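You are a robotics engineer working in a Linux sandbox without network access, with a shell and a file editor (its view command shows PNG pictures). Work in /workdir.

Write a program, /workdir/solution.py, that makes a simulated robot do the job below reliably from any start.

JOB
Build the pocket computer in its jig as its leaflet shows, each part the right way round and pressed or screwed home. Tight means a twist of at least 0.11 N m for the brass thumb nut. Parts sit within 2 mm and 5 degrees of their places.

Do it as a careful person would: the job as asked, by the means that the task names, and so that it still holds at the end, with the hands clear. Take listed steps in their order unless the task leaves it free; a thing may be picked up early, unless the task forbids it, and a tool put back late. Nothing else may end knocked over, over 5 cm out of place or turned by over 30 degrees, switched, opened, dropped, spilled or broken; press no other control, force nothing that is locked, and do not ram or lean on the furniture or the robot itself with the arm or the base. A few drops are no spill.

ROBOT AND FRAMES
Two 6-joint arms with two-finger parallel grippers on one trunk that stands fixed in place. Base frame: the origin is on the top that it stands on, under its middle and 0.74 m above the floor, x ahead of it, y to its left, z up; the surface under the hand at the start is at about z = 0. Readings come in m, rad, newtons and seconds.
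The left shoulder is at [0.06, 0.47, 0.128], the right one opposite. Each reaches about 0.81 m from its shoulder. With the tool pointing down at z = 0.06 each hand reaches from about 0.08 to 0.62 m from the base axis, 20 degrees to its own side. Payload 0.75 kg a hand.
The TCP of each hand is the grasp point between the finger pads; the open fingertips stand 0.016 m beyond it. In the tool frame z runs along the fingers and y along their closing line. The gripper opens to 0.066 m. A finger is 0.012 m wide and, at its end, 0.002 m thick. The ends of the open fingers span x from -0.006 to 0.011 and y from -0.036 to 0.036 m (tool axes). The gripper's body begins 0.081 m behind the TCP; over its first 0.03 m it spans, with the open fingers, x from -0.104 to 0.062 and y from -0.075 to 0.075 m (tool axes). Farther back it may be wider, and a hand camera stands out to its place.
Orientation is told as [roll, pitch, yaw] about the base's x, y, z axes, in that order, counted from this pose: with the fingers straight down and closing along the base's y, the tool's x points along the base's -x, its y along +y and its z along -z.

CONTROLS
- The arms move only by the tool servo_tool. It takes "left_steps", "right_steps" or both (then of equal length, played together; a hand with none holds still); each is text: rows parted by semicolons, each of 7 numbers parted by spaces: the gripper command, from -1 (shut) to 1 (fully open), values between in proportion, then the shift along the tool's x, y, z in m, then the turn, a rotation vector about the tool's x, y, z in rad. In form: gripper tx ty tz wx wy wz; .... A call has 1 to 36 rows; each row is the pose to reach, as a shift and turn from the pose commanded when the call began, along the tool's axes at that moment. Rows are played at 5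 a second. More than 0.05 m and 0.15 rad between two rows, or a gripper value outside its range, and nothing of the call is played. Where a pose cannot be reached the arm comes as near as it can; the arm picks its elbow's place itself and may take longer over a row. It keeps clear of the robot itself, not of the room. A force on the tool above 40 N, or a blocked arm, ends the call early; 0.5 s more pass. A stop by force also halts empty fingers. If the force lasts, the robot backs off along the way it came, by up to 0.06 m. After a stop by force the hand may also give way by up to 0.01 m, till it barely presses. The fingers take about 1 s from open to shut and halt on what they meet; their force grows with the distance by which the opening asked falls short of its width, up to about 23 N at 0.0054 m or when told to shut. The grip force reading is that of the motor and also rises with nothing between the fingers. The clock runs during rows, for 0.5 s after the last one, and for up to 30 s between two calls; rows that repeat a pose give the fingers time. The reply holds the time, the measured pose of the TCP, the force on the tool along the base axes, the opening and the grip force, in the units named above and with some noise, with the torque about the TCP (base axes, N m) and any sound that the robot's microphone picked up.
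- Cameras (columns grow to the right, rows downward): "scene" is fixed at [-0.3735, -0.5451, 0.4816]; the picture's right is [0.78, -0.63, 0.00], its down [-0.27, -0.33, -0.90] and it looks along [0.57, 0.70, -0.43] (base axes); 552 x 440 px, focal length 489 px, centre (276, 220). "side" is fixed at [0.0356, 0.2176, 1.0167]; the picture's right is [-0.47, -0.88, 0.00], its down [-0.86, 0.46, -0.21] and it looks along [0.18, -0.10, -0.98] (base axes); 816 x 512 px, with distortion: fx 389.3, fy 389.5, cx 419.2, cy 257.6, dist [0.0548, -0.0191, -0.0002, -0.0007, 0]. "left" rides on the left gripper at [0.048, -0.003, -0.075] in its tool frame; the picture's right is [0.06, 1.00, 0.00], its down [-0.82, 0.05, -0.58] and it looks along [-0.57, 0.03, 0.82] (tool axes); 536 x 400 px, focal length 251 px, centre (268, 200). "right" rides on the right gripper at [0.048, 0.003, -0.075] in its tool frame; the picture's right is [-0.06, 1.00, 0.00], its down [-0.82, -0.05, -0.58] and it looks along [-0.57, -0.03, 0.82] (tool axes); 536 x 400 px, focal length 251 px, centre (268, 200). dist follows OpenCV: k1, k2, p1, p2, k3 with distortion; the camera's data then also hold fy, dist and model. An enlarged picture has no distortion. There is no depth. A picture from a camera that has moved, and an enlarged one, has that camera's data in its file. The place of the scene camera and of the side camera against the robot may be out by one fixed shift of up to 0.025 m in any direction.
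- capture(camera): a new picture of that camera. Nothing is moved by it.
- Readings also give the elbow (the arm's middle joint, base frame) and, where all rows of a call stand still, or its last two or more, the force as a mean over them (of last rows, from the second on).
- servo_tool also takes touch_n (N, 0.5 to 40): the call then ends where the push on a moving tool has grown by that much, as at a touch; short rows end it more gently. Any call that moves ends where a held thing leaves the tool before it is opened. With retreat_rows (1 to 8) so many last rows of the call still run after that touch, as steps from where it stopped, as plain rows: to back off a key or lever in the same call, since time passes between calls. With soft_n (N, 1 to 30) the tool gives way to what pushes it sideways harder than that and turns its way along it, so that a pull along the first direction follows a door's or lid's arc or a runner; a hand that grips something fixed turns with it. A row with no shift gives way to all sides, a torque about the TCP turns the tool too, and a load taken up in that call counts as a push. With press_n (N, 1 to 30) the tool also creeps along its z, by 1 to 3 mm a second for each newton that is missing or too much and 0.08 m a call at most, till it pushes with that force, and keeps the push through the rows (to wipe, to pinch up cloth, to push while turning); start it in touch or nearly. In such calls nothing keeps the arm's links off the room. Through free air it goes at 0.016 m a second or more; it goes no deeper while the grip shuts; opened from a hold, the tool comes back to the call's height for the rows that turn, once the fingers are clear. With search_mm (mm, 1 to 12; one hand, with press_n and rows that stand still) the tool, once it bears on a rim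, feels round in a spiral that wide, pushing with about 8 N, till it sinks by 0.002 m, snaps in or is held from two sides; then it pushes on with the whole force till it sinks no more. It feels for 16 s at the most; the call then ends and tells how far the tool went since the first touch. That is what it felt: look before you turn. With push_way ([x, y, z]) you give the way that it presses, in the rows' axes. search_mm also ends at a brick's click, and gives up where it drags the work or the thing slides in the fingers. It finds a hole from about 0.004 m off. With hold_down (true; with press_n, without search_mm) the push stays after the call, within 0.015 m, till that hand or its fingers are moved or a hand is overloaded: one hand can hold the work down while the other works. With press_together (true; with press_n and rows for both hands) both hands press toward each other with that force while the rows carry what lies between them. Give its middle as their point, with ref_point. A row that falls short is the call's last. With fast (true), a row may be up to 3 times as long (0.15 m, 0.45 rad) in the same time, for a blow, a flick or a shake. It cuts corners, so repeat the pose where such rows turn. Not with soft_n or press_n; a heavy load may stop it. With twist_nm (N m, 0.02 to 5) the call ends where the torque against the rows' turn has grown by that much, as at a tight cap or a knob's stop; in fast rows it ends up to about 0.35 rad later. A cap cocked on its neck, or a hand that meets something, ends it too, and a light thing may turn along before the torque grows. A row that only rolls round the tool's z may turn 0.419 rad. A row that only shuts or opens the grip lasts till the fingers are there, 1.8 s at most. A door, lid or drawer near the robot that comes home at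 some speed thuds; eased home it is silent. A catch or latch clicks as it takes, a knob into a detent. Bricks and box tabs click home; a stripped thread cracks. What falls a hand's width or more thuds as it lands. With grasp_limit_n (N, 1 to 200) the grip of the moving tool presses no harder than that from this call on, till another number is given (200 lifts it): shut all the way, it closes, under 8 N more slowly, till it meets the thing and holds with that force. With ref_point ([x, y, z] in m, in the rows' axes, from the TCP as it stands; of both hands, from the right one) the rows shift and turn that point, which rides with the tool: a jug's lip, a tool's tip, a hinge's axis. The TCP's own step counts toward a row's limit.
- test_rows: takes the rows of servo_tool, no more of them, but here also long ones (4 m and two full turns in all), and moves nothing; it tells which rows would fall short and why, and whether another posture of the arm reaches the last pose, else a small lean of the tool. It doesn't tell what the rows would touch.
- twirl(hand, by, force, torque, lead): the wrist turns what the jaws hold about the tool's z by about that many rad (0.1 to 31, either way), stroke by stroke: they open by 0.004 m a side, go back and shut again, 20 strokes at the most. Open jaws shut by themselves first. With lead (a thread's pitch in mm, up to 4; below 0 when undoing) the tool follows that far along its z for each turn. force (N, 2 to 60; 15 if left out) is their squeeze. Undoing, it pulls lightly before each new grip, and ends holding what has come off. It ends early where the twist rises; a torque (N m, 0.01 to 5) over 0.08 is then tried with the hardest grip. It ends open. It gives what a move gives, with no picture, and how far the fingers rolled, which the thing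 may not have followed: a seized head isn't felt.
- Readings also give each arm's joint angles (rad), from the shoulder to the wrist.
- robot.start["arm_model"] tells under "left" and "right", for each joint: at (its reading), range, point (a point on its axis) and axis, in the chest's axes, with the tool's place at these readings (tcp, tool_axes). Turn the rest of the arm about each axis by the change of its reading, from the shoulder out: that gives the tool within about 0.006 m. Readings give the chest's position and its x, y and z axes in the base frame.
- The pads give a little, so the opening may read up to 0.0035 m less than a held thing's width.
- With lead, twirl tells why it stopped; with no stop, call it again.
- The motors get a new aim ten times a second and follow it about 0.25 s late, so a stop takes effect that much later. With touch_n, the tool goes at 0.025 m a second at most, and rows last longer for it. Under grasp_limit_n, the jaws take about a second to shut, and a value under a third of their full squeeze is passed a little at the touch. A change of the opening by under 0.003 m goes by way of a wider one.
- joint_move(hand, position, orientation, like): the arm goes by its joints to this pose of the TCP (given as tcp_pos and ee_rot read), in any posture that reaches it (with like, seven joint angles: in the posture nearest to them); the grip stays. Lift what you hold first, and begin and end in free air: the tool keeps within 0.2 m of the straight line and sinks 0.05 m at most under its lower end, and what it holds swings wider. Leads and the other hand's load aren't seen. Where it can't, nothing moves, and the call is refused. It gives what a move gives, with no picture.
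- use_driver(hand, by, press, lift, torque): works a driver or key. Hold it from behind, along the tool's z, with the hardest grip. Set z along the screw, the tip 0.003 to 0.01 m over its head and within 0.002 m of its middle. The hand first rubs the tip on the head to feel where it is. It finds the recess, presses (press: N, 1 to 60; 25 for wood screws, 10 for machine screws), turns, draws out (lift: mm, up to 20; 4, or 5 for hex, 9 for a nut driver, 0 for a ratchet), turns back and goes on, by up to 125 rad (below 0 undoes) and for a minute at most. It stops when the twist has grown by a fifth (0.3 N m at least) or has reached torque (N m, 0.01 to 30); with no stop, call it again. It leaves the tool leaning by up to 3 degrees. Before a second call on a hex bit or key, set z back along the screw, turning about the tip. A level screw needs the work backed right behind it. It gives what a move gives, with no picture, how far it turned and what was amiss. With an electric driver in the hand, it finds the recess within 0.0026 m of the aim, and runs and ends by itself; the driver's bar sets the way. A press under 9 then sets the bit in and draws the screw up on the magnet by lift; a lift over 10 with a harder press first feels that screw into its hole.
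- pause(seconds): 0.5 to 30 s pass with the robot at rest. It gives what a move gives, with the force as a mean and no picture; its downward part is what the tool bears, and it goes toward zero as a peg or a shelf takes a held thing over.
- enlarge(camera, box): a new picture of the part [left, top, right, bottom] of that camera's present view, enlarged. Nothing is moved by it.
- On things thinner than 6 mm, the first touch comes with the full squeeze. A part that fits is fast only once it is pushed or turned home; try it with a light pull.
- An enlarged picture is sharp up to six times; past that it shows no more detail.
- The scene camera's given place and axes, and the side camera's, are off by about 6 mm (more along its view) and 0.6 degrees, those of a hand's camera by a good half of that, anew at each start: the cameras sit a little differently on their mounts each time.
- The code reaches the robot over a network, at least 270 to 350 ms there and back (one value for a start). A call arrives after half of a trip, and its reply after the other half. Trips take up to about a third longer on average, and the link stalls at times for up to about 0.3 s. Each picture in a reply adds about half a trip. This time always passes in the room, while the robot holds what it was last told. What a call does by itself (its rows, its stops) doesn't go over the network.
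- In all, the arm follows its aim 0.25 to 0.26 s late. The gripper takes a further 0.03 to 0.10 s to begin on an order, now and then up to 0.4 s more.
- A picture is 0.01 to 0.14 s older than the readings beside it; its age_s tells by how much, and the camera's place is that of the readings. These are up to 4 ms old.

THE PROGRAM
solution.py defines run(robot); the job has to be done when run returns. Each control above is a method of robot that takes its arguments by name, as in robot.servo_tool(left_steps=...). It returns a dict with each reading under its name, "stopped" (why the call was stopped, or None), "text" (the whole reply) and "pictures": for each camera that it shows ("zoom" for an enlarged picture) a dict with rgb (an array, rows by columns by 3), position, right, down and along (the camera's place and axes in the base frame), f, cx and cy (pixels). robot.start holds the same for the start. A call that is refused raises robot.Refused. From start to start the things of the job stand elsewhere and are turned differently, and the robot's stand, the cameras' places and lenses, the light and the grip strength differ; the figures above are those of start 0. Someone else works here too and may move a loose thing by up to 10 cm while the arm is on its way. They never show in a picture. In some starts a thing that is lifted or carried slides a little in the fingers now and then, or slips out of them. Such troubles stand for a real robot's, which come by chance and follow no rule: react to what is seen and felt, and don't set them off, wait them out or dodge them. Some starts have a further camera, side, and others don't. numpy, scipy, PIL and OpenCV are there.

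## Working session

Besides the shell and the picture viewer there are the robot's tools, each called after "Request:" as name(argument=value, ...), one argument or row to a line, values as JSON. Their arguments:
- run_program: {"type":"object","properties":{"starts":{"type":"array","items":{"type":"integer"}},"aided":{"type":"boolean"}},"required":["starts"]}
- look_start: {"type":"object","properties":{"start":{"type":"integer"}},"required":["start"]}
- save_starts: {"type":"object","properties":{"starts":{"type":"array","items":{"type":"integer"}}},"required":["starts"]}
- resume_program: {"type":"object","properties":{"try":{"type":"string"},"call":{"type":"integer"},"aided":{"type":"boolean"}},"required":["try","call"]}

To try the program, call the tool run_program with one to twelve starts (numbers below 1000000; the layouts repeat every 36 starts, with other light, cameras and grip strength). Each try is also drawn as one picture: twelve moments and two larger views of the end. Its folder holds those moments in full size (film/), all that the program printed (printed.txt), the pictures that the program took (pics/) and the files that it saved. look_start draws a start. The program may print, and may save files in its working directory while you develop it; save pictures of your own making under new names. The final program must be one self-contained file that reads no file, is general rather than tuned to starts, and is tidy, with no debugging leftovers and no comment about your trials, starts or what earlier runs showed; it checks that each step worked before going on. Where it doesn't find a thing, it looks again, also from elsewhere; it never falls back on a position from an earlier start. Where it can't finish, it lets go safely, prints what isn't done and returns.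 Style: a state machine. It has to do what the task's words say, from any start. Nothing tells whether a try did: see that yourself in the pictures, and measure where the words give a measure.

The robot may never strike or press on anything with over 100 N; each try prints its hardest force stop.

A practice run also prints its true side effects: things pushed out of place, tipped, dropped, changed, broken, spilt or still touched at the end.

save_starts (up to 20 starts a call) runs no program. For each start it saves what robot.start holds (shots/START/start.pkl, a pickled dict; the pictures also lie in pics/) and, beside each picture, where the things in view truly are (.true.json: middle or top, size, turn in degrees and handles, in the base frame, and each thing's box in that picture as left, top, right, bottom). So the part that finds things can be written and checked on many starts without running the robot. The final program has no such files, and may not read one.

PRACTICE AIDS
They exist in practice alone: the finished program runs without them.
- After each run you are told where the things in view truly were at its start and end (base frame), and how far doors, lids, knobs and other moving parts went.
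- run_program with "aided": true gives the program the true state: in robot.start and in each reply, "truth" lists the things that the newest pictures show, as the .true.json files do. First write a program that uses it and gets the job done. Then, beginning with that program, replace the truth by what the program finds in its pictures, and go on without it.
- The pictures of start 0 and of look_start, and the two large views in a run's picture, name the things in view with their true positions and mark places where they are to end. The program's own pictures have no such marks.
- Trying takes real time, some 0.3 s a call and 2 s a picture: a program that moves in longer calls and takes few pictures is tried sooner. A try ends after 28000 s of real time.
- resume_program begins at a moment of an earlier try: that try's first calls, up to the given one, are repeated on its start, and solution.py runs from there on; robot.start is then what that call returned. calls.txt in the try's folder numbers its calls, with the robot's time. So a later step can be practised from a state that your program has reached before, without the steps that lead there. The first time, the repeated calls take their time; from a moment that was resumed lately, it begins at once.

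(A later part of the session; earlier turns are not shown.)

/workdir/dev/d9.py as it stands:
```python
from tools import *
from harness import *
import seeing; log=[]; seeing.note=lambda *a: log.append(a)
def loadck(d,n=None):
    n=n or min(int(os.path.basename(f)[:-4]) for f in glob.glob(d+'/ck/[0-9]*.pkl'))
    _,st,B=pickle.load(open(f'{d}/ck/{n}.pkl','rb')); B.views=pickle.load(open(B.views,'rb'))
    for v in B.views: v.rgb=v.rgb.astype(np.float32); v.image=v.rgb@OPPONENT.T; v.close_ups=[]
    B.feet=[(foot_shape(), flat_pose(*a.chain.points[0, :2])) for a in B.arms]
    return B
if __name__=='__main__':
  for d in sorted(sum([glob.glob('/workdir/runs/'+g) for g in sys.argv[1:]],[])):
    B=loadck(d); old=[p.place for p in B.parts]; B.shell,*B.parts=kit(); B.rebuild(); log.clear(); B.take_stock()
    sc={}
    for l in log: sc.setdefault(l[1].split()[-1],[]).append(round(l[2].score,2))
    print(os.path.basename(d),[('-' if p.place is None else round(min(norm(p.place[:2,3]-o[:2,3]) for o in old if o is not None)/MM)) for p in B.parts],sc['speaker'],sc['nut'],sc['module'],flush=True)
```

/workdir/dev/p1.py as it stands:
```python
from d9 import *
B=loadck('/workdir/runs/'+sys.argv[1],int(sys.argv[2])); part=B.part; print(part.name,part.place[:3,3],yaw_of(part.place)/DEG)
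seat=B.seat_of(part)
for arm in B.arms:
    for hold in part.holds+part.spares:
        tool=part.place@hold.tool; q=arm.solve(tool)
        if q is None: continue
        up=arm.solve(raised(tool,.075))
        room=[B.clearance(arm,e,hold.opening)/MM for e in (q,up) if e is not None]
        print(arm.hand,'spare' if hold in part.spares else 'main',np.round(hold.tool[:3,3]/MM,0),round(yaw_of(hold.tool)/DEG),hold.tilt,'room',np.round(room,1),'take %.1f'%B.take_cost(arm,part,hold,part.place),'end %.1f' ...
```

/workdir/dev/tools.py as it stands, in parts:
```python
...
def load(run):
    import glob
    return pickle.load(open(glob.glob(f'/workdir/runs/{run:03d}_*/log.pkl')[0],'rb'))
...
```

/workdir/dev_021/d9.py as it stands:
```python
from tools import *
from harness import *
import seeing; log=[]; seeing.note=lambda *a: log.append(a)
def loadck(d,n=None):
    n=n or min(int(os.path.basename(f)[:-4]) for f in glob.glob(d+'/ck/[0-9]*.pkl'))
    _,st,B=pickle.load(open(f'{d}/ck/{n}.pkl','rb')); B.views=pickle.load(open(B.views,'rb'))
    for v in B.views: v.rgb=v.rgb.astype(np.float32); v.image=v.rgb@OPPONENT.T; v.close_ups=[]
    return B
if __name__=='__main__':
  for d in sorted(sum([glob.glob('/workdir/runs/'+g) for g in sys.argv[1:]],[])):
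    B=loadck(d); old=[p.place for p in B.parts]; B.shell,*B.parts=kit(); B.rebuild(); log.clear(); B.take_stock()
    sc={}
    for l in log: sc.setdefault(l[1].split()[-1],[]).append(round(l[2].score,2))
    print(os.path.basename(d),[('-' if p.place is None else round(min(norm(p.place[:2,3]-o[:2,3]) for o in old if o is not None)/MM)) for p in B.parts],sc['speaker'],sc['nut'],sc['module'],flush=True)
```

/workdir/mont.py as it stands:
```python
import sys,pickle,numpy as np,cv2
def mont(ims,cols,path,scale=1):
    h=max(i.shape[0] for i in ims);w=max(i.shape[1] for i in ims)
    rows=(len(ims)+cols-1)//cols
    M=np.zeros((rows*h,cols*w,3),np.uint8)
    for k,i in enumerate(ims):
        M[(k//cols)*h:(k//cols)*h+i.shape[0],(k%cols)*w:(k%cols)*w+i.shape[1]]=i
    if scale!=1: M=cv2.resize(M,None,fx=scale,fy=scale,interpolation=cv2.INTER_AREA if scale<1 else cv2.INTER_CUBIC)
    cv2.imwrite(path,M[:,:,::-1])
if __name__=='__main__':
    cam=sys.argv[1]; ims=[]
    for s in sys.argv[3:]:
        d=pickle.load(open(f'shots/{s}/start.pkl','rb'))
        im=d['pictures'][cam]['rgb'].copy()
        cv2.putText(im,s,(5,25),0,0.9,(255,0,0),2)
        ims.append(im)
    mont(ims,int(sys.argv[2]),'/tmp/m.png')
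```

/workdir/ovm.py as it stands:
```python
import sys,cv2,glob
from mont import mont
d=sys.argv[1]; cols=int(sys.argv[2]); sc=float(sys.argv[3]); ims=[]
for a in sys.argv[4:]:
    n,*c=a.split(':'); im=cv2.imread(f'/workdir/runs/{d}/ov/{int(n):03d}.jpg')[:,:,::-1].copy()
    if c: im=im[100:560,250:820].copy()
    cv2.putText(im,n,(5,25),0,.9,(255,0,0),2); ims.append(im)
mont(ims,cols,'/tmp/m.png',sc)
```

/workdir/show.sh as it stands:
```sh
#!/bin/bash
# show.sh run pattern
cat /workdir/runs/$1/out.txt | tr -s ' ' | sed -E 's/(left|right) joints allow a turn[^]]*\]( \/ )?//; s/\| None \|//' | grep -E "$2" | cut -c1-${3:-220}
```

```bash
cd /workdir; sed -n '82,92p;105,111p' runs/028_start1029/calls.txt | cut -c1-420; python - <<'E'
import pickle,numpy as np
L=pickle.load(open('/workdir/runs/028_start1029/log.pkl','rb'))
for i in (84,85,86,87,88,107,108,109,110):
    c=L[i]; print(i,c[0],str(c[1])[:400]); print('   ',c[2].get('right_tcp_pos'),c[2].get('right_ee_rot'),c[2].get('right_force'),c[2].get('right_grip_width'),c[2].get('right_grasp_force'),c[2].get('stopped'))
E
cd dev; python p1.py 028_start1029 52; python p1.py 028_start1029 214
```

```text
82 182.0 s servo_tool
83 183.4 s servo_tool
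84 183.7 s capture
85 185.6 s servo_tool
86 186.0 s capture
87 187.6 s servo_tool
88 188.9 s pause
89 190.3 s servo_tool
90 191.8 s servo_tool
91 192.8 s joint_move
92 194.4 s servo_tool
105 225.6 s servo_tool
106 225.9 s capture
107 228.2 s servo_tool
108 228.5 s capture
109 230.1 s servo_tool
110 231.4 s pause
111 232.8 s servo_tool
84 capture {'camera': 'right', 'tag': None}
    None None None None None None
85 servo_tool {'right_steps': '-1.000000 0.000000 0.000000 0.000000 0.000000 0.000000 0.000000;-1.000000 0.000000 0.000000 0.000000 0.000000 0.000000 0.000000', 'grasp_limit_n': 200, 'tag': None}
    [0.0559, -0.2921, 0.0206] [0.063, 0.571, 2.922] [-1.1, 2.7, 2.1] 0.049 30.9 None
86 capture {'camera': 'right', 'tag': None}
    None None None None None None
87 servo_tool {'right_steps': '-1.000000 0.005748 -0.001217 -0.014480 0.009730 -0.007543 0.006395;-1.000000 0.020798 0.000724 -0.036983 0.008551 -0.006205 0.010488;-1.000000 0.028220 0.001452 -0.048325 0.008221 -0.005333 0.012721;-1.000000 0.032028 0.002102 -0.053904 0.007694 -0.005232 0.013709;-1.000000 0.032028 0.002102 -0.053904 0.007694 -0.005232 0.013709;-1.000000 0.032028 0.002102 -0.053904 0.007694 -0.00
    [0.0535, -0.292, 0.0399] [0.064, 0.564, 2.922] [-0.8, 0.6, 2.9] 0.0 0.1 stopped in row 3 (right hand): the held thing left the tool; the commanded pose is now the measured one
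88 pause {'seconds': 0.5, 'tag': None}
    [0.0537, -0.292, 0.0384] [0.066, 0.564, 2.923] [-1.5, 0.0, 3.4] 0.0 24.3 None
107 servo_tool {'right_steps': '-1.000000 0.000000 0.000000 0.000000 0.000000 0.000000 0.000000;-1.000000 0.000000 0.000000 0.000000 0.000000 0.000000 0.000000', 'grasp_limit_n': 200, 'tag': None}
    [0.0612, -0.2902, 0.0201] [0.043, 0.555, 2.869] [0.6, 0.8, 1.0] 0.049 31.1 None
108 capture {'camera': 'right', 'tag': None}
    None None None None None None
109 servo_tool {'right_steps': '-1.000000 0.005937 -0.001427 -0.014948 0.008684 -0.006799 0.007367;-1.000000 0.020785 0.000087 -0.037944 0.007520 -0.005411 0.011524;-1.000000 0.028100 0.000597 -0.049524 0.007208 -0.004510 0.013797;-1.000000 0.031860 0.001144 -0.055226 0.006680 -0.004399 0.014799;-1.000000 0.031860 0.001144 -0.055226 0.006680 -0.004399 0.014799;-1.000000 0.031860 0.001144 -0.055226 0.006680 -0.00
    [0.0585, -0.2875, 0.0408] [0.042, 0.546, 2.866] [-2.2, 0.5, 1.8] 0.0 0.1 stopped in row 3 (right hand): the held thing left the tool; the commanded pose is now the measured one
110 pause {'seconds': 0.5, 'tag': None}
    [0.0595, -0.2876, 0.0388] [0.038, 0.548, 2.864] [-0.5, 2.2, 3.2] 0.0 24.4 None
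main board [ 0.09 -0.3  -0.  ] 160.1244842870296
right main [ 4.  0. 16.] 180 0 room [-13.9  16.3] take inf end 0.0
right main [ 5.  0. 16.] 180 10 room [-11.7  17.9] take inf end 0.7
right main [ 2.  0. 17.] 180 -10 room [-15.7  15.2] take inf end 0.7
right main [ 7.  0. 15.] 180 20 room [-9.2 18.9] take inf end 2.8
right main [ 0.  0. 18.] 180 -20 room [-17.1  13.5] take inf end inf
right main [ 8.  0. 15.] 180 30 room [-6.7 19.1] take inf end 6.2
right main [-2.  0. 18.] 180 -30 room [-18.2  11.3] take inf end inf
right main [-4.  0. 16.] 0 0 room [-15.5  15. ] take inf end 0.0
right main [-5.  0. 16.] 0 10 room [-17.   13.6] take inf end 0.7
right main [-2.  0. 17.] 0 -10 room [-13.5  17. ] take inf end 0.7
right main [-7.  0. 15.] 0 20 room [-18.1  11.5] take inf end inf
right main [-0.  0. 18.] 0 -20 room [-11.2  18.4] take inf end 2.8
right main [-8.  0. 15.] 0 30 room [-18.8   9. ] take inf end inf
right main [ 2. -0. 18.] 0 -30 room [-8.8 19.1] take inf end 6.2
right spare [-24.   0.  16.] 180 0 room [-17.8  13.2] take inf end 0.0
right spare [-23.   0.  16.] 180 10 room [-17.4  13.3] take inf end 0.7
right spare [-26.   0.  17.] 180 -10 room [-17.6  13.6] take inf end inf
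right spare [-21.   0.  15.] 180 20 room [-16.6  12.7] take inf end 2.8
right spare [-28.   0.  18.] 180 -20 room [-17.2  13.5] take inf end inf
right spare [-20.   0.  15.] 180 30 room [-15.6  11.6] take inf end 6.2
right spare [-30.   0.  18.] 180 -30 room [-16.4  12.7] take inf end inf
right spare [-32.   0.  16.] 0 0 room [-17.8  13.2] take inf end 0.0
right spare [-33.   0.  16.] 0 10 room [-17.3  13.3] take inf end inf
right spare [-30.   0.  17.] 0 -10 room [-17.6  13.6] take inf end 0.7
right spare [-35.   0.  15.] 0 20 room [-16.6  12.7] take inf end inf
right spare [-28.   0.  18.] 0 -20 room [-17.2  13.5] take inf end 2.8
right spare [-36.   0.  15.] 0 30 room [-15.6  11.6] take inf end inf
right spare [-26.  -0.  18.] 0 -30 room [-16.4  12.8] take inf end 6.2
right spare [32.  0. 16.] 180 0 room [-4.5 24.2] take inf end 0.0
right spare [33.  0. 16.] 180 10 room [-0.6 27.1] take 6.6 end 0.7
right spare [30.  0. 17.] 180 -10 room [-7.9 21.6] take inf end 0.7
right spare [35.  0. 15.] 180 20 room [ 3.2 29.3] take 4.4 end 2.8
right spare [28.  0. 18.] 180 -20 room [-11.1  18.5] take inf end 2.8
right spare [36.  0. 15.] 180 30 room [ 7.  30.8] take 2.6 end 6.2
right spare [26.  0. 18.] 180 -30 room [-13.9  14.9] take inf end inf
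right spare [24.  0. 16.] 0 0 room [-7.5 21.7] take inf end 0.0
right spare [23.  0. 16.] 0 10 room [-10.7  18.7] take inf end 0.7
right spare [26.  0. 17.] 0 -10 room [-3.8 25. ] take 8.8 end 0.7
right spare [21.  0. 15.] 0 20 room [-13.5  15.3] take inf end 2.8
right spare [28.  0. 18.] 0 -20 room [ 0.1 27.8] take 6.2 end 2.8
right spare [20.  0. 15.] 0 30 room [-15.9  11.5] take inf end inf
right spare [30. -0. 18.] 0 -30 room [ 3.9 29.8] take 4.1 end 6.2
main board [ 0.11 -0.29 -0.  ] 150.73916843061536
right main [ 4.  0. 16.] 180 0 room [ 1.7 29.8] take 5.3 end 0.0
right main [ 5.  0. 16.] 180 10 room [ 4.6 32. ] take 3.7 end 0.7
right main [ 2.  0. 17.] 180 -10 room [-0.9 28. ] take 6.8 end 0.7
right main [ 7.  0. 15.] 180 20 room [ 7.6 33.6] take 2.4 end 2.8
right main [ 0.  0. 18.] 180 -20 room [-3.1 25.6] take 8.3 end inf
right main [ 8.  0. 15.] 180 30 room [10.6 34.5] take 1.4 end 6.2
right main [-2.  0. 18.] 180 -30 room [-5.  22.7] take inf end inf
right main [-4.  0. 16.] 0 0 room [-0.6 27.9] take 6.6 end 0.0
right main [-5.  0. 16.] 0 10 room [-2.8 25.8] take 8.2 end 0.7
right main [-2.  0. 17.] 0 -10 room [ 2.2 30.6] take 4.9 end 0.7
right main [-7.  0. 15.] 0 20 room [-4.8 23.1] take inf end inf
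right main [-0.  0. 18.] 0 -20 room [ 5.2 32.6] take 3.4 end 2.8
right main [-8.  0. 15.] 0 30 room [-6.4 19.9] take inf end inf
right main [ 2. -0. 18.] 0 -30 room [ 8.2 33.9] take 2.2 end 6.2
right spare [-24.   0.  16.] 180 0 room [-4.9 24.4] take inf end 0.0
right spare [-23.   0.  16.] 180 10 room [-3.5 25.2] take 8.6 end 0.7
right spare [-26.   0.  17.] 180 -10 room [-5.7 23.9] take inf end inf
right spare [-21.   0.  15.] 180 20 room [-2.  25.5] take 7.5 end 2.8
right spare [-28.   0.  18.] 180 -20 room [-6.3 23. ] take inf end inf
right spare [-20.   0.  15.] 180 30 room [-0.3 25.1] take 6.4 end 6.2
right spare [-30.   0.  18.] 180 -30 room [-6.5 21.5] take inf end inf
right spare [-32.   0.  16.] 0 0 room [-5.7 23.7] take inf end 0.0
right spare [-33.   0.  16.] 0 10 room [-6.3 22.9] take inf end inf
right spare [-30.   0.  17.] 0 -10 room [-4.6 24.9] take inf end 0.7
right spare [-35.   0.  15.] 0 20 room [-6.6 21.6] take inf end inf
right spare [-28.   0.  18.] 0 -20 room [-3.2 25.5] take 8.4 end 2.8
right spare [-36.   0.  15.] 0 30 room [-6.6 19.8] take inf end inf
right spare [-26.  -0.  18.] 0 -30 room [-1.7 25.6] take 7.3 end 6.2
right spare [32.  0. 16.] 180 0 room [13.  39.4] take 0.8 end 0.0
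right spare [33.  0. 16.] 180 10 room [17.3 42.8] take 0.1 end 0.7
right spare [30.  0. 17.] 180 -10 room [ 9.  36.3] take 1.9 end 0.7
right spare [35.  0. 15.] 180 20 room [21.5 45.5] take 0.0 end 2.8
right spare [28.  0. 18.] 180 -20 room [ 5.3 32.7] take 3.4 end 2.8
right spare [36.  0. 15.] 180 30 room [25.5 47.5] take 0.0 end 6.2
right spare [26.  0. 18.] 180 -30 room [ 1.9 28.6] take 5.1 end inf
right spare [24.  0. 16.] 0 0 room [ 9.6 36.5] take 1.7 end 0.0
right spare [23.  0. 16.] 0 10 room [ 5.8 33. ] take 3.1 end 0.7
right spare [26.  0. 17.] 0 -10 room [13.8 40.4] take 0.6 end 0.7
right spare [21.  0. 15.] 0 20 room [ 2.4 29.1] take 4.8 end 2.8
right spare [28.  0. 18.] 0 -20 room [18.  43.6] take 0.1 end 2.8
right spare [20.  0. 15.] 0 30 room [-0.6 24.8] take 6.6 end inf
right spare [30. -0. 18.] 0 -30 room [22.2 46. ] take 0.0 end 6.2
```

```bash
cd /workdir; ./show.sh 028_start1029 '^#(5[3-9]|[6-9][0-9]) ' 200 | grep -E ' o0' ; python ovm.py 028_start1029 3 0.5 1 2 3 7 8 9 2>&1 | tail -2
```

```text
#56 follow main board [0.86 s0.90 n309 l0.83 v1.00 f1.0] [ 2.07 0.76 -0.59 0. -0.53 0.26] o012
#58 follow main board [0.85 s0.86 n398 l0.84 v0.88 f1.0] [ 0.36 0.19 -0.61 0.39 0.57 0.01] o013
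#64 follow main board [0.61 s0.48 n398 l0.77 v0.75 f1.0] [ 0.18 0.59 -0.18 0.19 0.09 0.49] o014
#71 follow main board [0.69 s0.59 n366 l0.80 v0.74 f1.0] [-0.32 0.24 -0.2 0.2 0.38 -0.71] o015
#78 follow main board [0.64 s0.52 n355 l0.80 v0.75 f1.0] [ 0.1 0.11 -0.2 0.19 0.34 -0.17] o016
#84 follow main board [0.59 s0.45 n405 l0.78 v0.77 f1.0] [ 0.34 -0.28 -0.19 0.22 0.19 0.36] o017
#86 gripped main board [0.82 s0.82 n361 l0.82 v0.76 f1.0] [-1.43 2.94 -1.99 -0.15 0.1 -0.9 ] o018
#95 discover main board [0.87 s0.89 n233 l0.84 v1.00 f1.0] [ 93.08 -305.81 -0.87] o019
#99 follow main board [0.86 s0.89 n313 l0.83 v1.00 f1.0] [ 2.16 0.62 -0.69 -0.06 -0.46 0.23] o020
```

```bash
cd /workdir; ./show.sh 028_start1023 '.' 170 | awk '/STATE State.PLAN screen/{f=1} f' | grep -vE '^#[0-9]+ (jig|base|follow) ' | head -150
```

```text
#686 STATE State.PLAN screen unit 
#686 plan left 0 0.00 False [388.27 185.81 0.52] [274.04 0.9 27.9 ] 
#689 STATE State.TAKE screen unit 
#695 take miss [ 2.01 -0.25 -1.56 0.09 0.4 0.26] 
#697 take miss [ 0.54 0.06 -1.12 0.02 -0.02 0.22] 
#698 closed 54.50 
#699 gripped screen unit [0.96 s0.99 n372 l0.94 v0.52 f1.0] [ 0.14 0.19 0.01 -0.02 0. -0.04] o237
#699 STATE State.INSERT screen unit 
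#701 held screen unit [0.97 s0.99 n373 l0.94 v0.52 f1.0] [0.97 s0.99 n373 l0.94 v0.52 f1.0] [ 0.17 -0. -0.09 -0.01 -0.01 -0.01] o238
#703 held screen unit [0.97 s0.98 n371 l0.96 v0.52 f1.0] [0.97 s0.98 n371 l0.96 v0.52 f1.0] [ 0.14 0.02 -0.19 0.11 -0.05 -0.01] o239
#703 misfit [-3.51 4.04 32.4 -0.23 0.43 -0.31] 
#703 truth [('een unit', [0.284, 0.004, 0.067], [0.061, 0.073], -91.0, 0)] 
#705 held screen unit [0.98 s1.00 n353 l0.96 v0.52 f1.0] [0.98 s1.00 n353 l0.96 v0.52 f1.0] [-0.07 -0.07 0.06 -0.3 0.05 0.02] o241
#705 misfit [-2.9 5.49 9.96 -0.35 0.5 -0.17] 
#705 truth [('een unit', [0.286, 0.003, 0.044], [0.038, 0.05], -91.0, 0)] 
#707 held screen unit [0.95 s0.94 n361 l0.96 v0.52 f1.0] [0.95 s0.95 n360 l0.96 v0.52 f1.0] [-0.18 -0.02 -0.02 -0.12 -0.11 -0.02] o243
#707 misfit [-2.46 0.17 3.76 -0.04 0.51 -0.27] 
#707 truth [('een unit', [0.28, 0.003, 0.038], [0.031, 0.044], -91.0, 1)] 
#709 held screen unit [0.96 s0.96 n373 l0.96 v0.52 f1.0] [0.96 s0.97 n373 l0.96 v0.52 f1.0] [-0.07 -0.02 -0.06 -0.1 -0.05 -0.02] o245
#709 misfit [-2.49 -0.46 7.59 -0.09 0.23 -0.1 ] 
#709 truth [('een unit', [0.28, 0.003, 0.042], [0.036, 0.048], -91.0, 0)] 
#711 held screen unit [0.96 s0.96 n371 l0.96 v0.52 f1.0] [0.96 s0.96 n371 l0.96 v0.52 f1.0] [-0.07 -0.02 -0.05 -0.13 -0.05 -0.02] o247
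#711 misfit [-1.5 0.17 6.11 0.07 -0.05 -0.12] 
#711 truth [('een unit', [0.28, 0.002, 0.04], [0.034, 0.046], -91.0, 1)] 
#713 held screen unit [0.96 s0.96 n368 l0.96 v0.52 f1.0] [0.96 s0.96 n369 l0.96 v0.52 f1.0] [-0.05 -0.02 -0.05 -0.09 -0.04 -0.01] o249
#713 misfit [-1.48 -0.34 6.66 0.17 -0.49 -0.04] 
#713 truth [('een unit', [0.28, 0.002, 0.041], [0.034, 0.047], -91.0, 1)] 
#715 held screen unit [0.96 s0.96 n371 l0.96 v0.52 f1.0] [0.96 s0.96 n369 l0.96 v0.52 f1.0] [-0.1 -0.02 -0.04 -0.12 -0.06 -0.02] o251
#715 misfit [-3.59 -0.42 6.73 -0.23 0.24 -0.01] 
#715 truth [('een unit', [0.28, 0.004, 0.041], [0.035, 0.047], -91.0, 0)] 
#717 held screen unit [0.96 s0.95 n367 l0.96 v0.52 f1.0] [0.95 s0.95 n368 l0.96 v0.52 f1.0] [-0.11 -0.03 -0.05 -0.12 -0.09 -0.03] o253
#717 misfit [-2.22 1.15 4.58 0.32 -0.28 -0.06] 
#717 truth [('een unit', [0.281, 0.003, 0.039], [0.032, 0.045], -91.0, 1)] 
#719 held screen unit [0.96 s0.96 n370 l0.96 v0.52 f1.0] [0.96 s0.96 n371 l0.96 v0.52 f1.0] [-0.06 -0.02 -0.06 -0.1 -0.04 -0.02] o255
#719 misfit [-3.36 -0.64 8.19 -0.32 0.22 0.12] 
#719 truth [('een unit', [0.28, 0.004, 0.042], [0.036, 0.048], -91.0, 0)] 
#720 push 4 [ 0.21 -0.62 -4.37 -0.04 -0.13 -0.25] F[0. 1. 2.] Mz 0.02 w54.5 
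#721 push 4 [ 0.02 -0.41 -3.35 -0.16 -0.25 -0.2 ] F[ 2. -4. 7.] Mz 0.19 w54.5 
#722 push 4 [ 0.73 -0.33 -1.96 -0.16 -0.13 -0.15] F[-1. 3. 3.] Mz 0.1 w54.5 
#723 push 4 [ 0.73 -0.33 -1.96 -0.16 -0.02 -0.14] F[-2. 5. 5.] Mz 0.05 w54.5 
#724 push 7 [ 0.73 -0.23 -1.85 -0.21 -0.14 -0.04] F[ 0. -1. 9.] Mz 0.2 w54.5 
#725 held screen unit [0.96 s0.95 n335 l0.96 v0.50 f1.0] [0.96 s0.95 n336 l0.96 v0.50 f1.0] [-0.41 -0.05 0.07 -0.26 1.72 -0.02] o257
#725 misfit [-2.43 0.23 1.92 0.06 1.7 -0.06] 
#725 truth [('een unit', [0.28, 0.003, 0.036], [0.028, 0.044], -91.0, 2)] 
#726 push 7 [ 0.47 -0.26 -1.27 -0.42 0.35 -0.06] F[ 4. -7. 13.] Mz 0.03 w54.5 
#727 push 10 [ 0.47 -0.26 -1.27 -0.43 0.24 -0.18] F[ 0. -0. 13.] Mz 0.02 w54.5 
#728 push 14 [ 0.38 -0.16 -1.16 -0.42 0.23 -0.06] F[-0. 1. 17.] Mz 0.25 w54.5 
#729 push 18 [ 0.38 -0.18 -0.47 -0.24 0.11 0.05] F[-0. 1. 20.] Mz 0.17 w54.5 
#730 push 23 [ 0.13 -0.08 0.73 -0.24 0.23 0.05] F[ 0. 0. 24.] Mz 0.01 w54.5 
#731 push 23 [ 0.14 -0.08 1.03 -0.24 0.23 0.05] F[-0. 0. 24.] Mz 0.0 w54.5 
#732 push 28 [ 0.47 -0.3 2.4 -0.13 0.23 0.05] F[-0. 1. 26.] Mz 0.04 w54.5 
#733 push 28 [ 0.48 -0.21 2.5 -0.13 0.23 0.05] F[-0. -0. 29.] Mz 0.06 w54.5 
#734 held screen unit [0.96 s0.96 n387 l0.97 v0.47 f1.0] [0.96 s0.95 n382 l0.97 v0.47 f1.0] [-0.47 -0.1 4.13 -0.66 3.14 -0. ] o259
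#734 misfit [-2.21 0.31 1.31 -0.24 1.64 -0.03] 
#734 truth [('een unit', [0.28, 0.003, 0.036], [0.028, 0.043], -91.0, 2)] 
#734 PECK failed [0. 0.] [-1.33 0.19] 
#737 held screen unit [0.96 s0.96 n401 l0.97 v0.47 f1.0] [0.96 s0.96 n405 l0.97 v0.48 f1.0] [-0.35 -0.1 4.14 -0.71 3.23 0.01] o261
#737 misfit [-1.36 -0.15 7.5 -0.13 0.52 -0.25] 
#737 truth [('een unit', [0.28, 0.002, 0.042], [0.035, 0.048], -91.0, 0)] 
#739 held screen unit [0.97 s0.96 n404 l0.97 v0.47 f1.0] [0.96 s0.96 n406 l0.97 v0.48 f1.0] [-0.34 -0.1 4.13 -0.72 3.23 0.01] o263
#739 misfit [ 0.44 -0.41 4.96 -0.17 -0.16 0.02] 
#739 truth [('een unit', [0.28, 0.0, 0.039], [0.033, 0.045], -91.0, 0)] 
#740 push 4 [-0.17 -0.21 -3.15 0.16 -0.17 -0.15] F[ 1. -3. 4.] Mz -0.01 w54.5 
#741 push 4 [-0.3 0.19 -2.12 0.05 -0.17 -0.04] F[-2. 3. 3.] Mz 0.16 w54.5 
#742 push 4 [-0.2 0.18 -2.13 0.05 -0.17 -0.04] F[-2. 5. 3.] Mz 0.03 w54.5 
#743 push 7 [-0.19 0.18 -2.03 0.05 -0.17 -0.04] F[ 2. -5. 10.] Mz -0.05 w54.5 
#744 held screen unit [0.96 s0.96 n393 l0.97 v0.47 f1.0] [0.96 s0.95 n395 l0.97 v0.47 f1.0] [-0.39 -0.1 4.13 -0.63 3.37 -0.01] o265
#744 misfit [ 0.08 0.5 1.91 0.06 -0.03 0.02] 
#744 truth [('een unit', [0.28, 0.001, 0.036], [0.03, 0.042], -91.0, 0)] 
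#745 push 7 [-0.33 0.03 -1.99 0.03 -0.05 -0.15] F[ 2. -4. 10.] Mz -0.03 w54.5 
#746 push 10 [-0.33 0.02 -1.89 0.15 -0.17 -0.15] F[-1. 2. 11.] Mz 0.15 w54.5 
#747 push 14 [-0.24 0.01 -1.81 0.27 -0.17 -0.15] F[ 1. -4. 14.] Mz 0.15 w54.5 
#748 push 18 [-0.23 0.01 -1.7 0.27 -0.28 -0.15] F[ 3. -6. 19.] Mz 0.1 w54.5 
#749 push 23 [-0.04 -0. -1.62 0.38 -0.28 -0.26] F[-0. 0. 20.] Mz 0.17 w54.5 
#750 push 28 [ 0.06 -0.01 -1.64 0.43 -0.17 -0.26] F[-1. 1. 24.] Mz 0.15 w54.5 
#751 held screen unit [0.96 s0.96 n402 l0.97 v0.47 f1.0] [0.96 s0.95 n404 l0.97 v0.47 f1.0] [-0.38 -0.1 4.13 -0.67 3.37 -0. ] o267
#751 misfit [-0.08 0.29 1.33 -0.4 -0.22 0.17] 
#751 truth [('een unit', [0.28, 0.001, 0.036], [0.029, 0.042], -91.0, 0)] 
#751 PECK failed [0. 0.] [-1.37 0.36] 
#754 held screen unit [0.96 s0.96 n403 l0.97 v0.47 f1.0] [0.96 s0.95 n402 l0.97 v0.48 f1.0] [-0.35 -0.1 4.13 -0.63 3.39 0.01] o269
#754 misfit [-1.17 1.68 7.46 0.04 -0.09 0.1 ] 
#754 truth [('een unit', [0.281, 0.002, 0.041], [0.035, 0.047], -91.0, 0)] 
#756 held screen unit [0.96 s0.96 n403 l0.97 v0.47 f1.0] [0.96 s0.96 n403 l0.97 v0.48 f1.0] [-0.36 -0.1 4.13 -0.67 3.39 0.01] o271
#756 misfit [-0.08 1.78 7.15 0.1 -0.37 0.17] 
#756 truth [('een unit', [0.282, 0.001, 0.041], [0.035, 0.048], -91.0, 0)] 
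#758 held screen unit [0.97 s0.97 n403 l0.97 v0.48 f1.0] [0.97 s0.97 n405 l0.97 v0.48 f1.0] [-0.33 -0.1 4.12 -0.69 3.4 0.01] o273
#758 misfit [-0.21 0.1 9.05 -0.47 -0.2 -0.04] 
#758 truth [('een unit', [0.28, 0.001, 0.043], [0.037, 0.049], -91.0, 0)] 
#760 held screen unit [0.96 s0.95 n401 l0.97 v0.47 f1.0] [0.96 s0.95 n402 l0.97 v0.48 f1.0] [-0.33 -0.1 4.12 -0.64 3.39 0.01] o275
#760 misfit [ 0.75 1.83 7.62 0.38 -0.39 0.01] 
#760 truth [('een unit', [0.281, 0.0, 0.041], [0.035, 0.048], -91.0, 1)] 
#762 held screen unit [0.97 s0.97 n404 l0.97 v0.47 f1.0] [0.97 s0.97 n401 l0.97 v0.48 f1.0] [-0.33 -0.1 4.13 -0.66 3.4 0.01] o277
#762 misfit [ 0.22 0.23 5.18 0. -0.42 -0.22] 
#762 truth [('een unit', [0.28, 0.001, 0.039], [0.033, 0.046], -91.0, 1)] 
#764 held screen unit [0.97 s0.97 n402 l0.97 v0.47 f1.0] [0.96 s0.96 n403 l0.97 v0.48 f1.0] [-0.37 -0.1 4.12 -0.61 3.38 -0. ] o279
#764 misfit [-2.35 0.02 7.64 -0.17 0.29 0.18] 
#764 truth [('een unit', [0.28, 0.003, 0.041], [0.035, 0.047], -91.0, 0)] 
#766 held screen unit [0.96 s0.96 n403 l0.97 v0.48 f1.0] [0.96 s0.96 n405 l0.97 v0.48 f1.0] [-0.33 -0.1 4.11 -0.62 3.39 -0. ] o281
#766 misfit [-1.18 -0.16 8.06 -0.34 -0.03 0.03] 
#766 truth [('een unit', [0.28, 0.002, 0.042], [0.036, 0.048], -91.0, 0)] 
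#767 push 4 [-0.26 0.1 -5.29 -0.13 -0.12 0.01] F[ 1. -1. 2.] Mz -0.01 w54.5 
#768 push 4 [-0.14 -0.13 -3.31 -0.14 -0.01 0.01] F[ 2. -2. 3.] Mz -0.06 w54.5 
#769 push 4 [-0.17 -0.03 -2.19 -0.19 -0.12 0. ] F[ 1. -3. 5.] Mz -0.01 w54.5 
#770 push 4 [-0.16 -0.13 -2.09 -0.19 -0.12 0. ] F[ 1. -3. 6.] Mz 0.0 w54.5 
#771 push 7 [-0.16 -0.04 -1.99 -0.19 -0.12 0. ] F[0. 0. 9.] Mz 0.05 w54.5 
#772 held screen unit [0.95 s0.94 n397 l0.96 v0.47 f1.0] [0.95 s0.94 n393 l0.96 v0.47 f1.0] [-0.47 -0.11 4.16 -0.64 3.79 0. ] o283
#772 misfit [-0.09 0.92 1.82 0.16 0.3 -0.08] 
#772 truth [('een unit', [0.281, 0.001, 0.036], [0.03, 0.042], -91.0, 0)] 
#773 push 7 [-0.2 -0.1 -1.88 -0.04 0.29 0. ] F[-0. 1. 9.] Mz -0.02 w54.5 
#774 push 10 [-0.2 -0.1 -1.88 -0.04 0.29 -0.05] F[-0. 0. 11.] Mz 0.01 w54.5 
#775 push 14 [-0.1 -0.11 -1.79 0.02 0.29 -0.05] F[ 0. -0. 13.] Mz 0.02 w54.5 
#776 push 18 [-0.09 -0.11 -1.68 0.01 0.18 -0.17] F[ 4. -7. 19.] Mz -0.05 w54.5 
#777 push 23 [-0.1 -0.22 -1.59 0.12 0.18 -0.28] F[ 2. -3. 21.] Mz 0.15 w54.5 
#778 push 28 [-0.01 -0.22 -1.8 0.12 0.18 -0.28] F[ 1. -1. 26.] Mz 0.08 w54.5 
#779 held screen unit [0.95 s0.95 n395 l0.96 v0.47 f1.0] [0.95 s0.95 n391 l0.96 v0.47 f1.0] [-0.46 -0.11 4.15 -0.63 3.83 0. ] o285
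#779 misfit [-0.16 0.86 1.42 -0.1 0.21 0.15] 
#779 truth [('een unit', [0.281, 0.001, 0.036], [0.03, 0.042], -91.0, 0)] 
#779 PECK failed [0. 1.] [-1.47 0.28] 
#782 held screen unit [0.96 s0.96 n407 l0.96 v0.47 f1.0] [0.96 s0.95 n405 l0.96 v0.47 f1.0] [-0.44 -0.1 4.13 -0.62 3.84 0.01] o287
#782 misfit [-0.95 -0.25 9.66 -0.05 -0.12 0. ] 
#782 truth [('een unit', [0.28, 0.002, 0.044], [0.038, 0.05], -91.0, 0)] 
#784 held screen unit [0.96 s0.96 n403 l0.96 v0.47 f1.0] [0.96 s0.96 n404 l0.96 v0.47 f1.0] [-0.43 -0.1 4.14 -0.61 3.83 0.01] o289
#784 misfit [ 1.11 0.26 7.93 0.36 -0.52 -0.06] 
#784 truth [('een unit', [0.28, 0.0, 0.042], [0.035, 0.049], -91.0, 1)] 
#786 held screen unit [0.96 s0.96 n405 l0.96 v0.47 f1.0] [0.96 s0.96 n405 l0.96 v0.47 f1.0] [-0.43 -0.09 4.13 -0.6 3.83 0.01] o291
#786 misfit [ 0.4 -0.14 7.97 0.18 -0.29 0.07] 
#786 truth [('een unit', [0.279, 0.001, 0.042], [0.036, 0.048], -91.0, 0)] 
#788 held screen unit [0.96 s0.97 n403 l0.96 v0.47 f1.0] [0.96 s0.96 n404 l0.96 v0.47 f1.0] [-0.42 -0.1 4.12 -0.6 3.83 0.01] o293
#788 misfit [ 0.99 -0.14 8.24 0.17 -0.52 -0.07] 
#788 truth [('een unit', [0.28, 0.0, 0.042], [0.035, 0.049], -91.0, 1)] 
#790 held screen unit [0.96 s0.96 n403 l0.96 v0.47 f1.0] [0.96 s0.96 n404 l0.96 v0.47 f1.0] [-0.44 -0.1 4.14 -0.63 3.84 0.01] o295
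#790 misfit [ 0.76 -0.15 6.97 0.42 -0.52 0.07] 
#790 truth [('een unit', [0.279, 0.0, 0.041], [0.034, 0.048], -91.0, 1)] 
#792 held screen unit [0.96 s0.96 n404 l0.96 v0.47 f1.0] [0.96 s0.96 n404 l0.96 v0.47 f1.0] [-0.42 -0.1 4.13 -0.59 3.85 0.01] o297
#792 misfit [-0.2 -0.03 8.12 0.14 0.01 -0.08] 
#792 truth [('een unit', [0.28, 0.001, 0.042], [0.036, 0.048], -91.0, 0)] 
#794 held screen unit [0.96 s0.96 n405 l0.96 v0.47 f1.0] [0.96 s0.97 n404 l0.96 v0.47 f1.0] [-0.43 -0.1 4.13 -0.59 3.84 0. ] o299
#794 misfit [ 1.19 0.16 8.32 0.12 -0.4 -0.32] 
#794 truth [('een unit', [0.28, 0.0, 0.042], [0.036, 0.049], -91.0, 1)] 
#795 push 4 [-0.5 0.79 -6.78 0.15 -0.23 0.03] F[ 1. -1. 2.] Mz -0.07 w54.5 
#796 push 4 [ 0.98 0.83 -4.12 0.3 0.18 -0.13] F[-0. 2. 2.] Mz 0.0 w54.5 
#797 push 4 [-0.01 1.32 -2.54 0.36 0. -0.14] F[ 1. -1. 3.] Mz 0.02 w54.5 
#798 push 4 [ 0.25 1.31 -1.66 0.35 0.12 -0.25] F[0. 1. 3.] Mz 0.04 w54.5 
#799 push 4 [ 0.26 1.32 -1.65 0.23 0.07 -0.25] F[-1. 4. 5.] Mz 0.06 w54.5 
#800 push 7 [ 0.35 1.4 -1.48 0.52 0.01 -0.25] F[-1. 3. 7.] Mz 0.15 w54.5 
#801 held screen unit [0.96 s0.95 n403 l0.96 v0.47 f1.0] [0.95 s0.95 n403 l0.96 v0.47 f1.0] [-0.49 -0.1 4.16 -0.65 3.79 0.01] o301
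#801 misfit [-0.3 0.43 1.57 -0.58 -0.15 0.14] 
#801 truth [('een unit', [0.28, 0.001, 0.036], [0.029, 0.042], -91.0, 0)] 
#802 push 7 [-0.01 1.51 -1.59 0.21 0.04 -0.26] F[ 0. 2. 10.] Mz -0.01 w54.5 
#803 push 10 [-0.02 1.49 -1.5 0.39 -0.08 -0.26] F[ 1. -1. 11.] Mz 0.12 w54.5 
```

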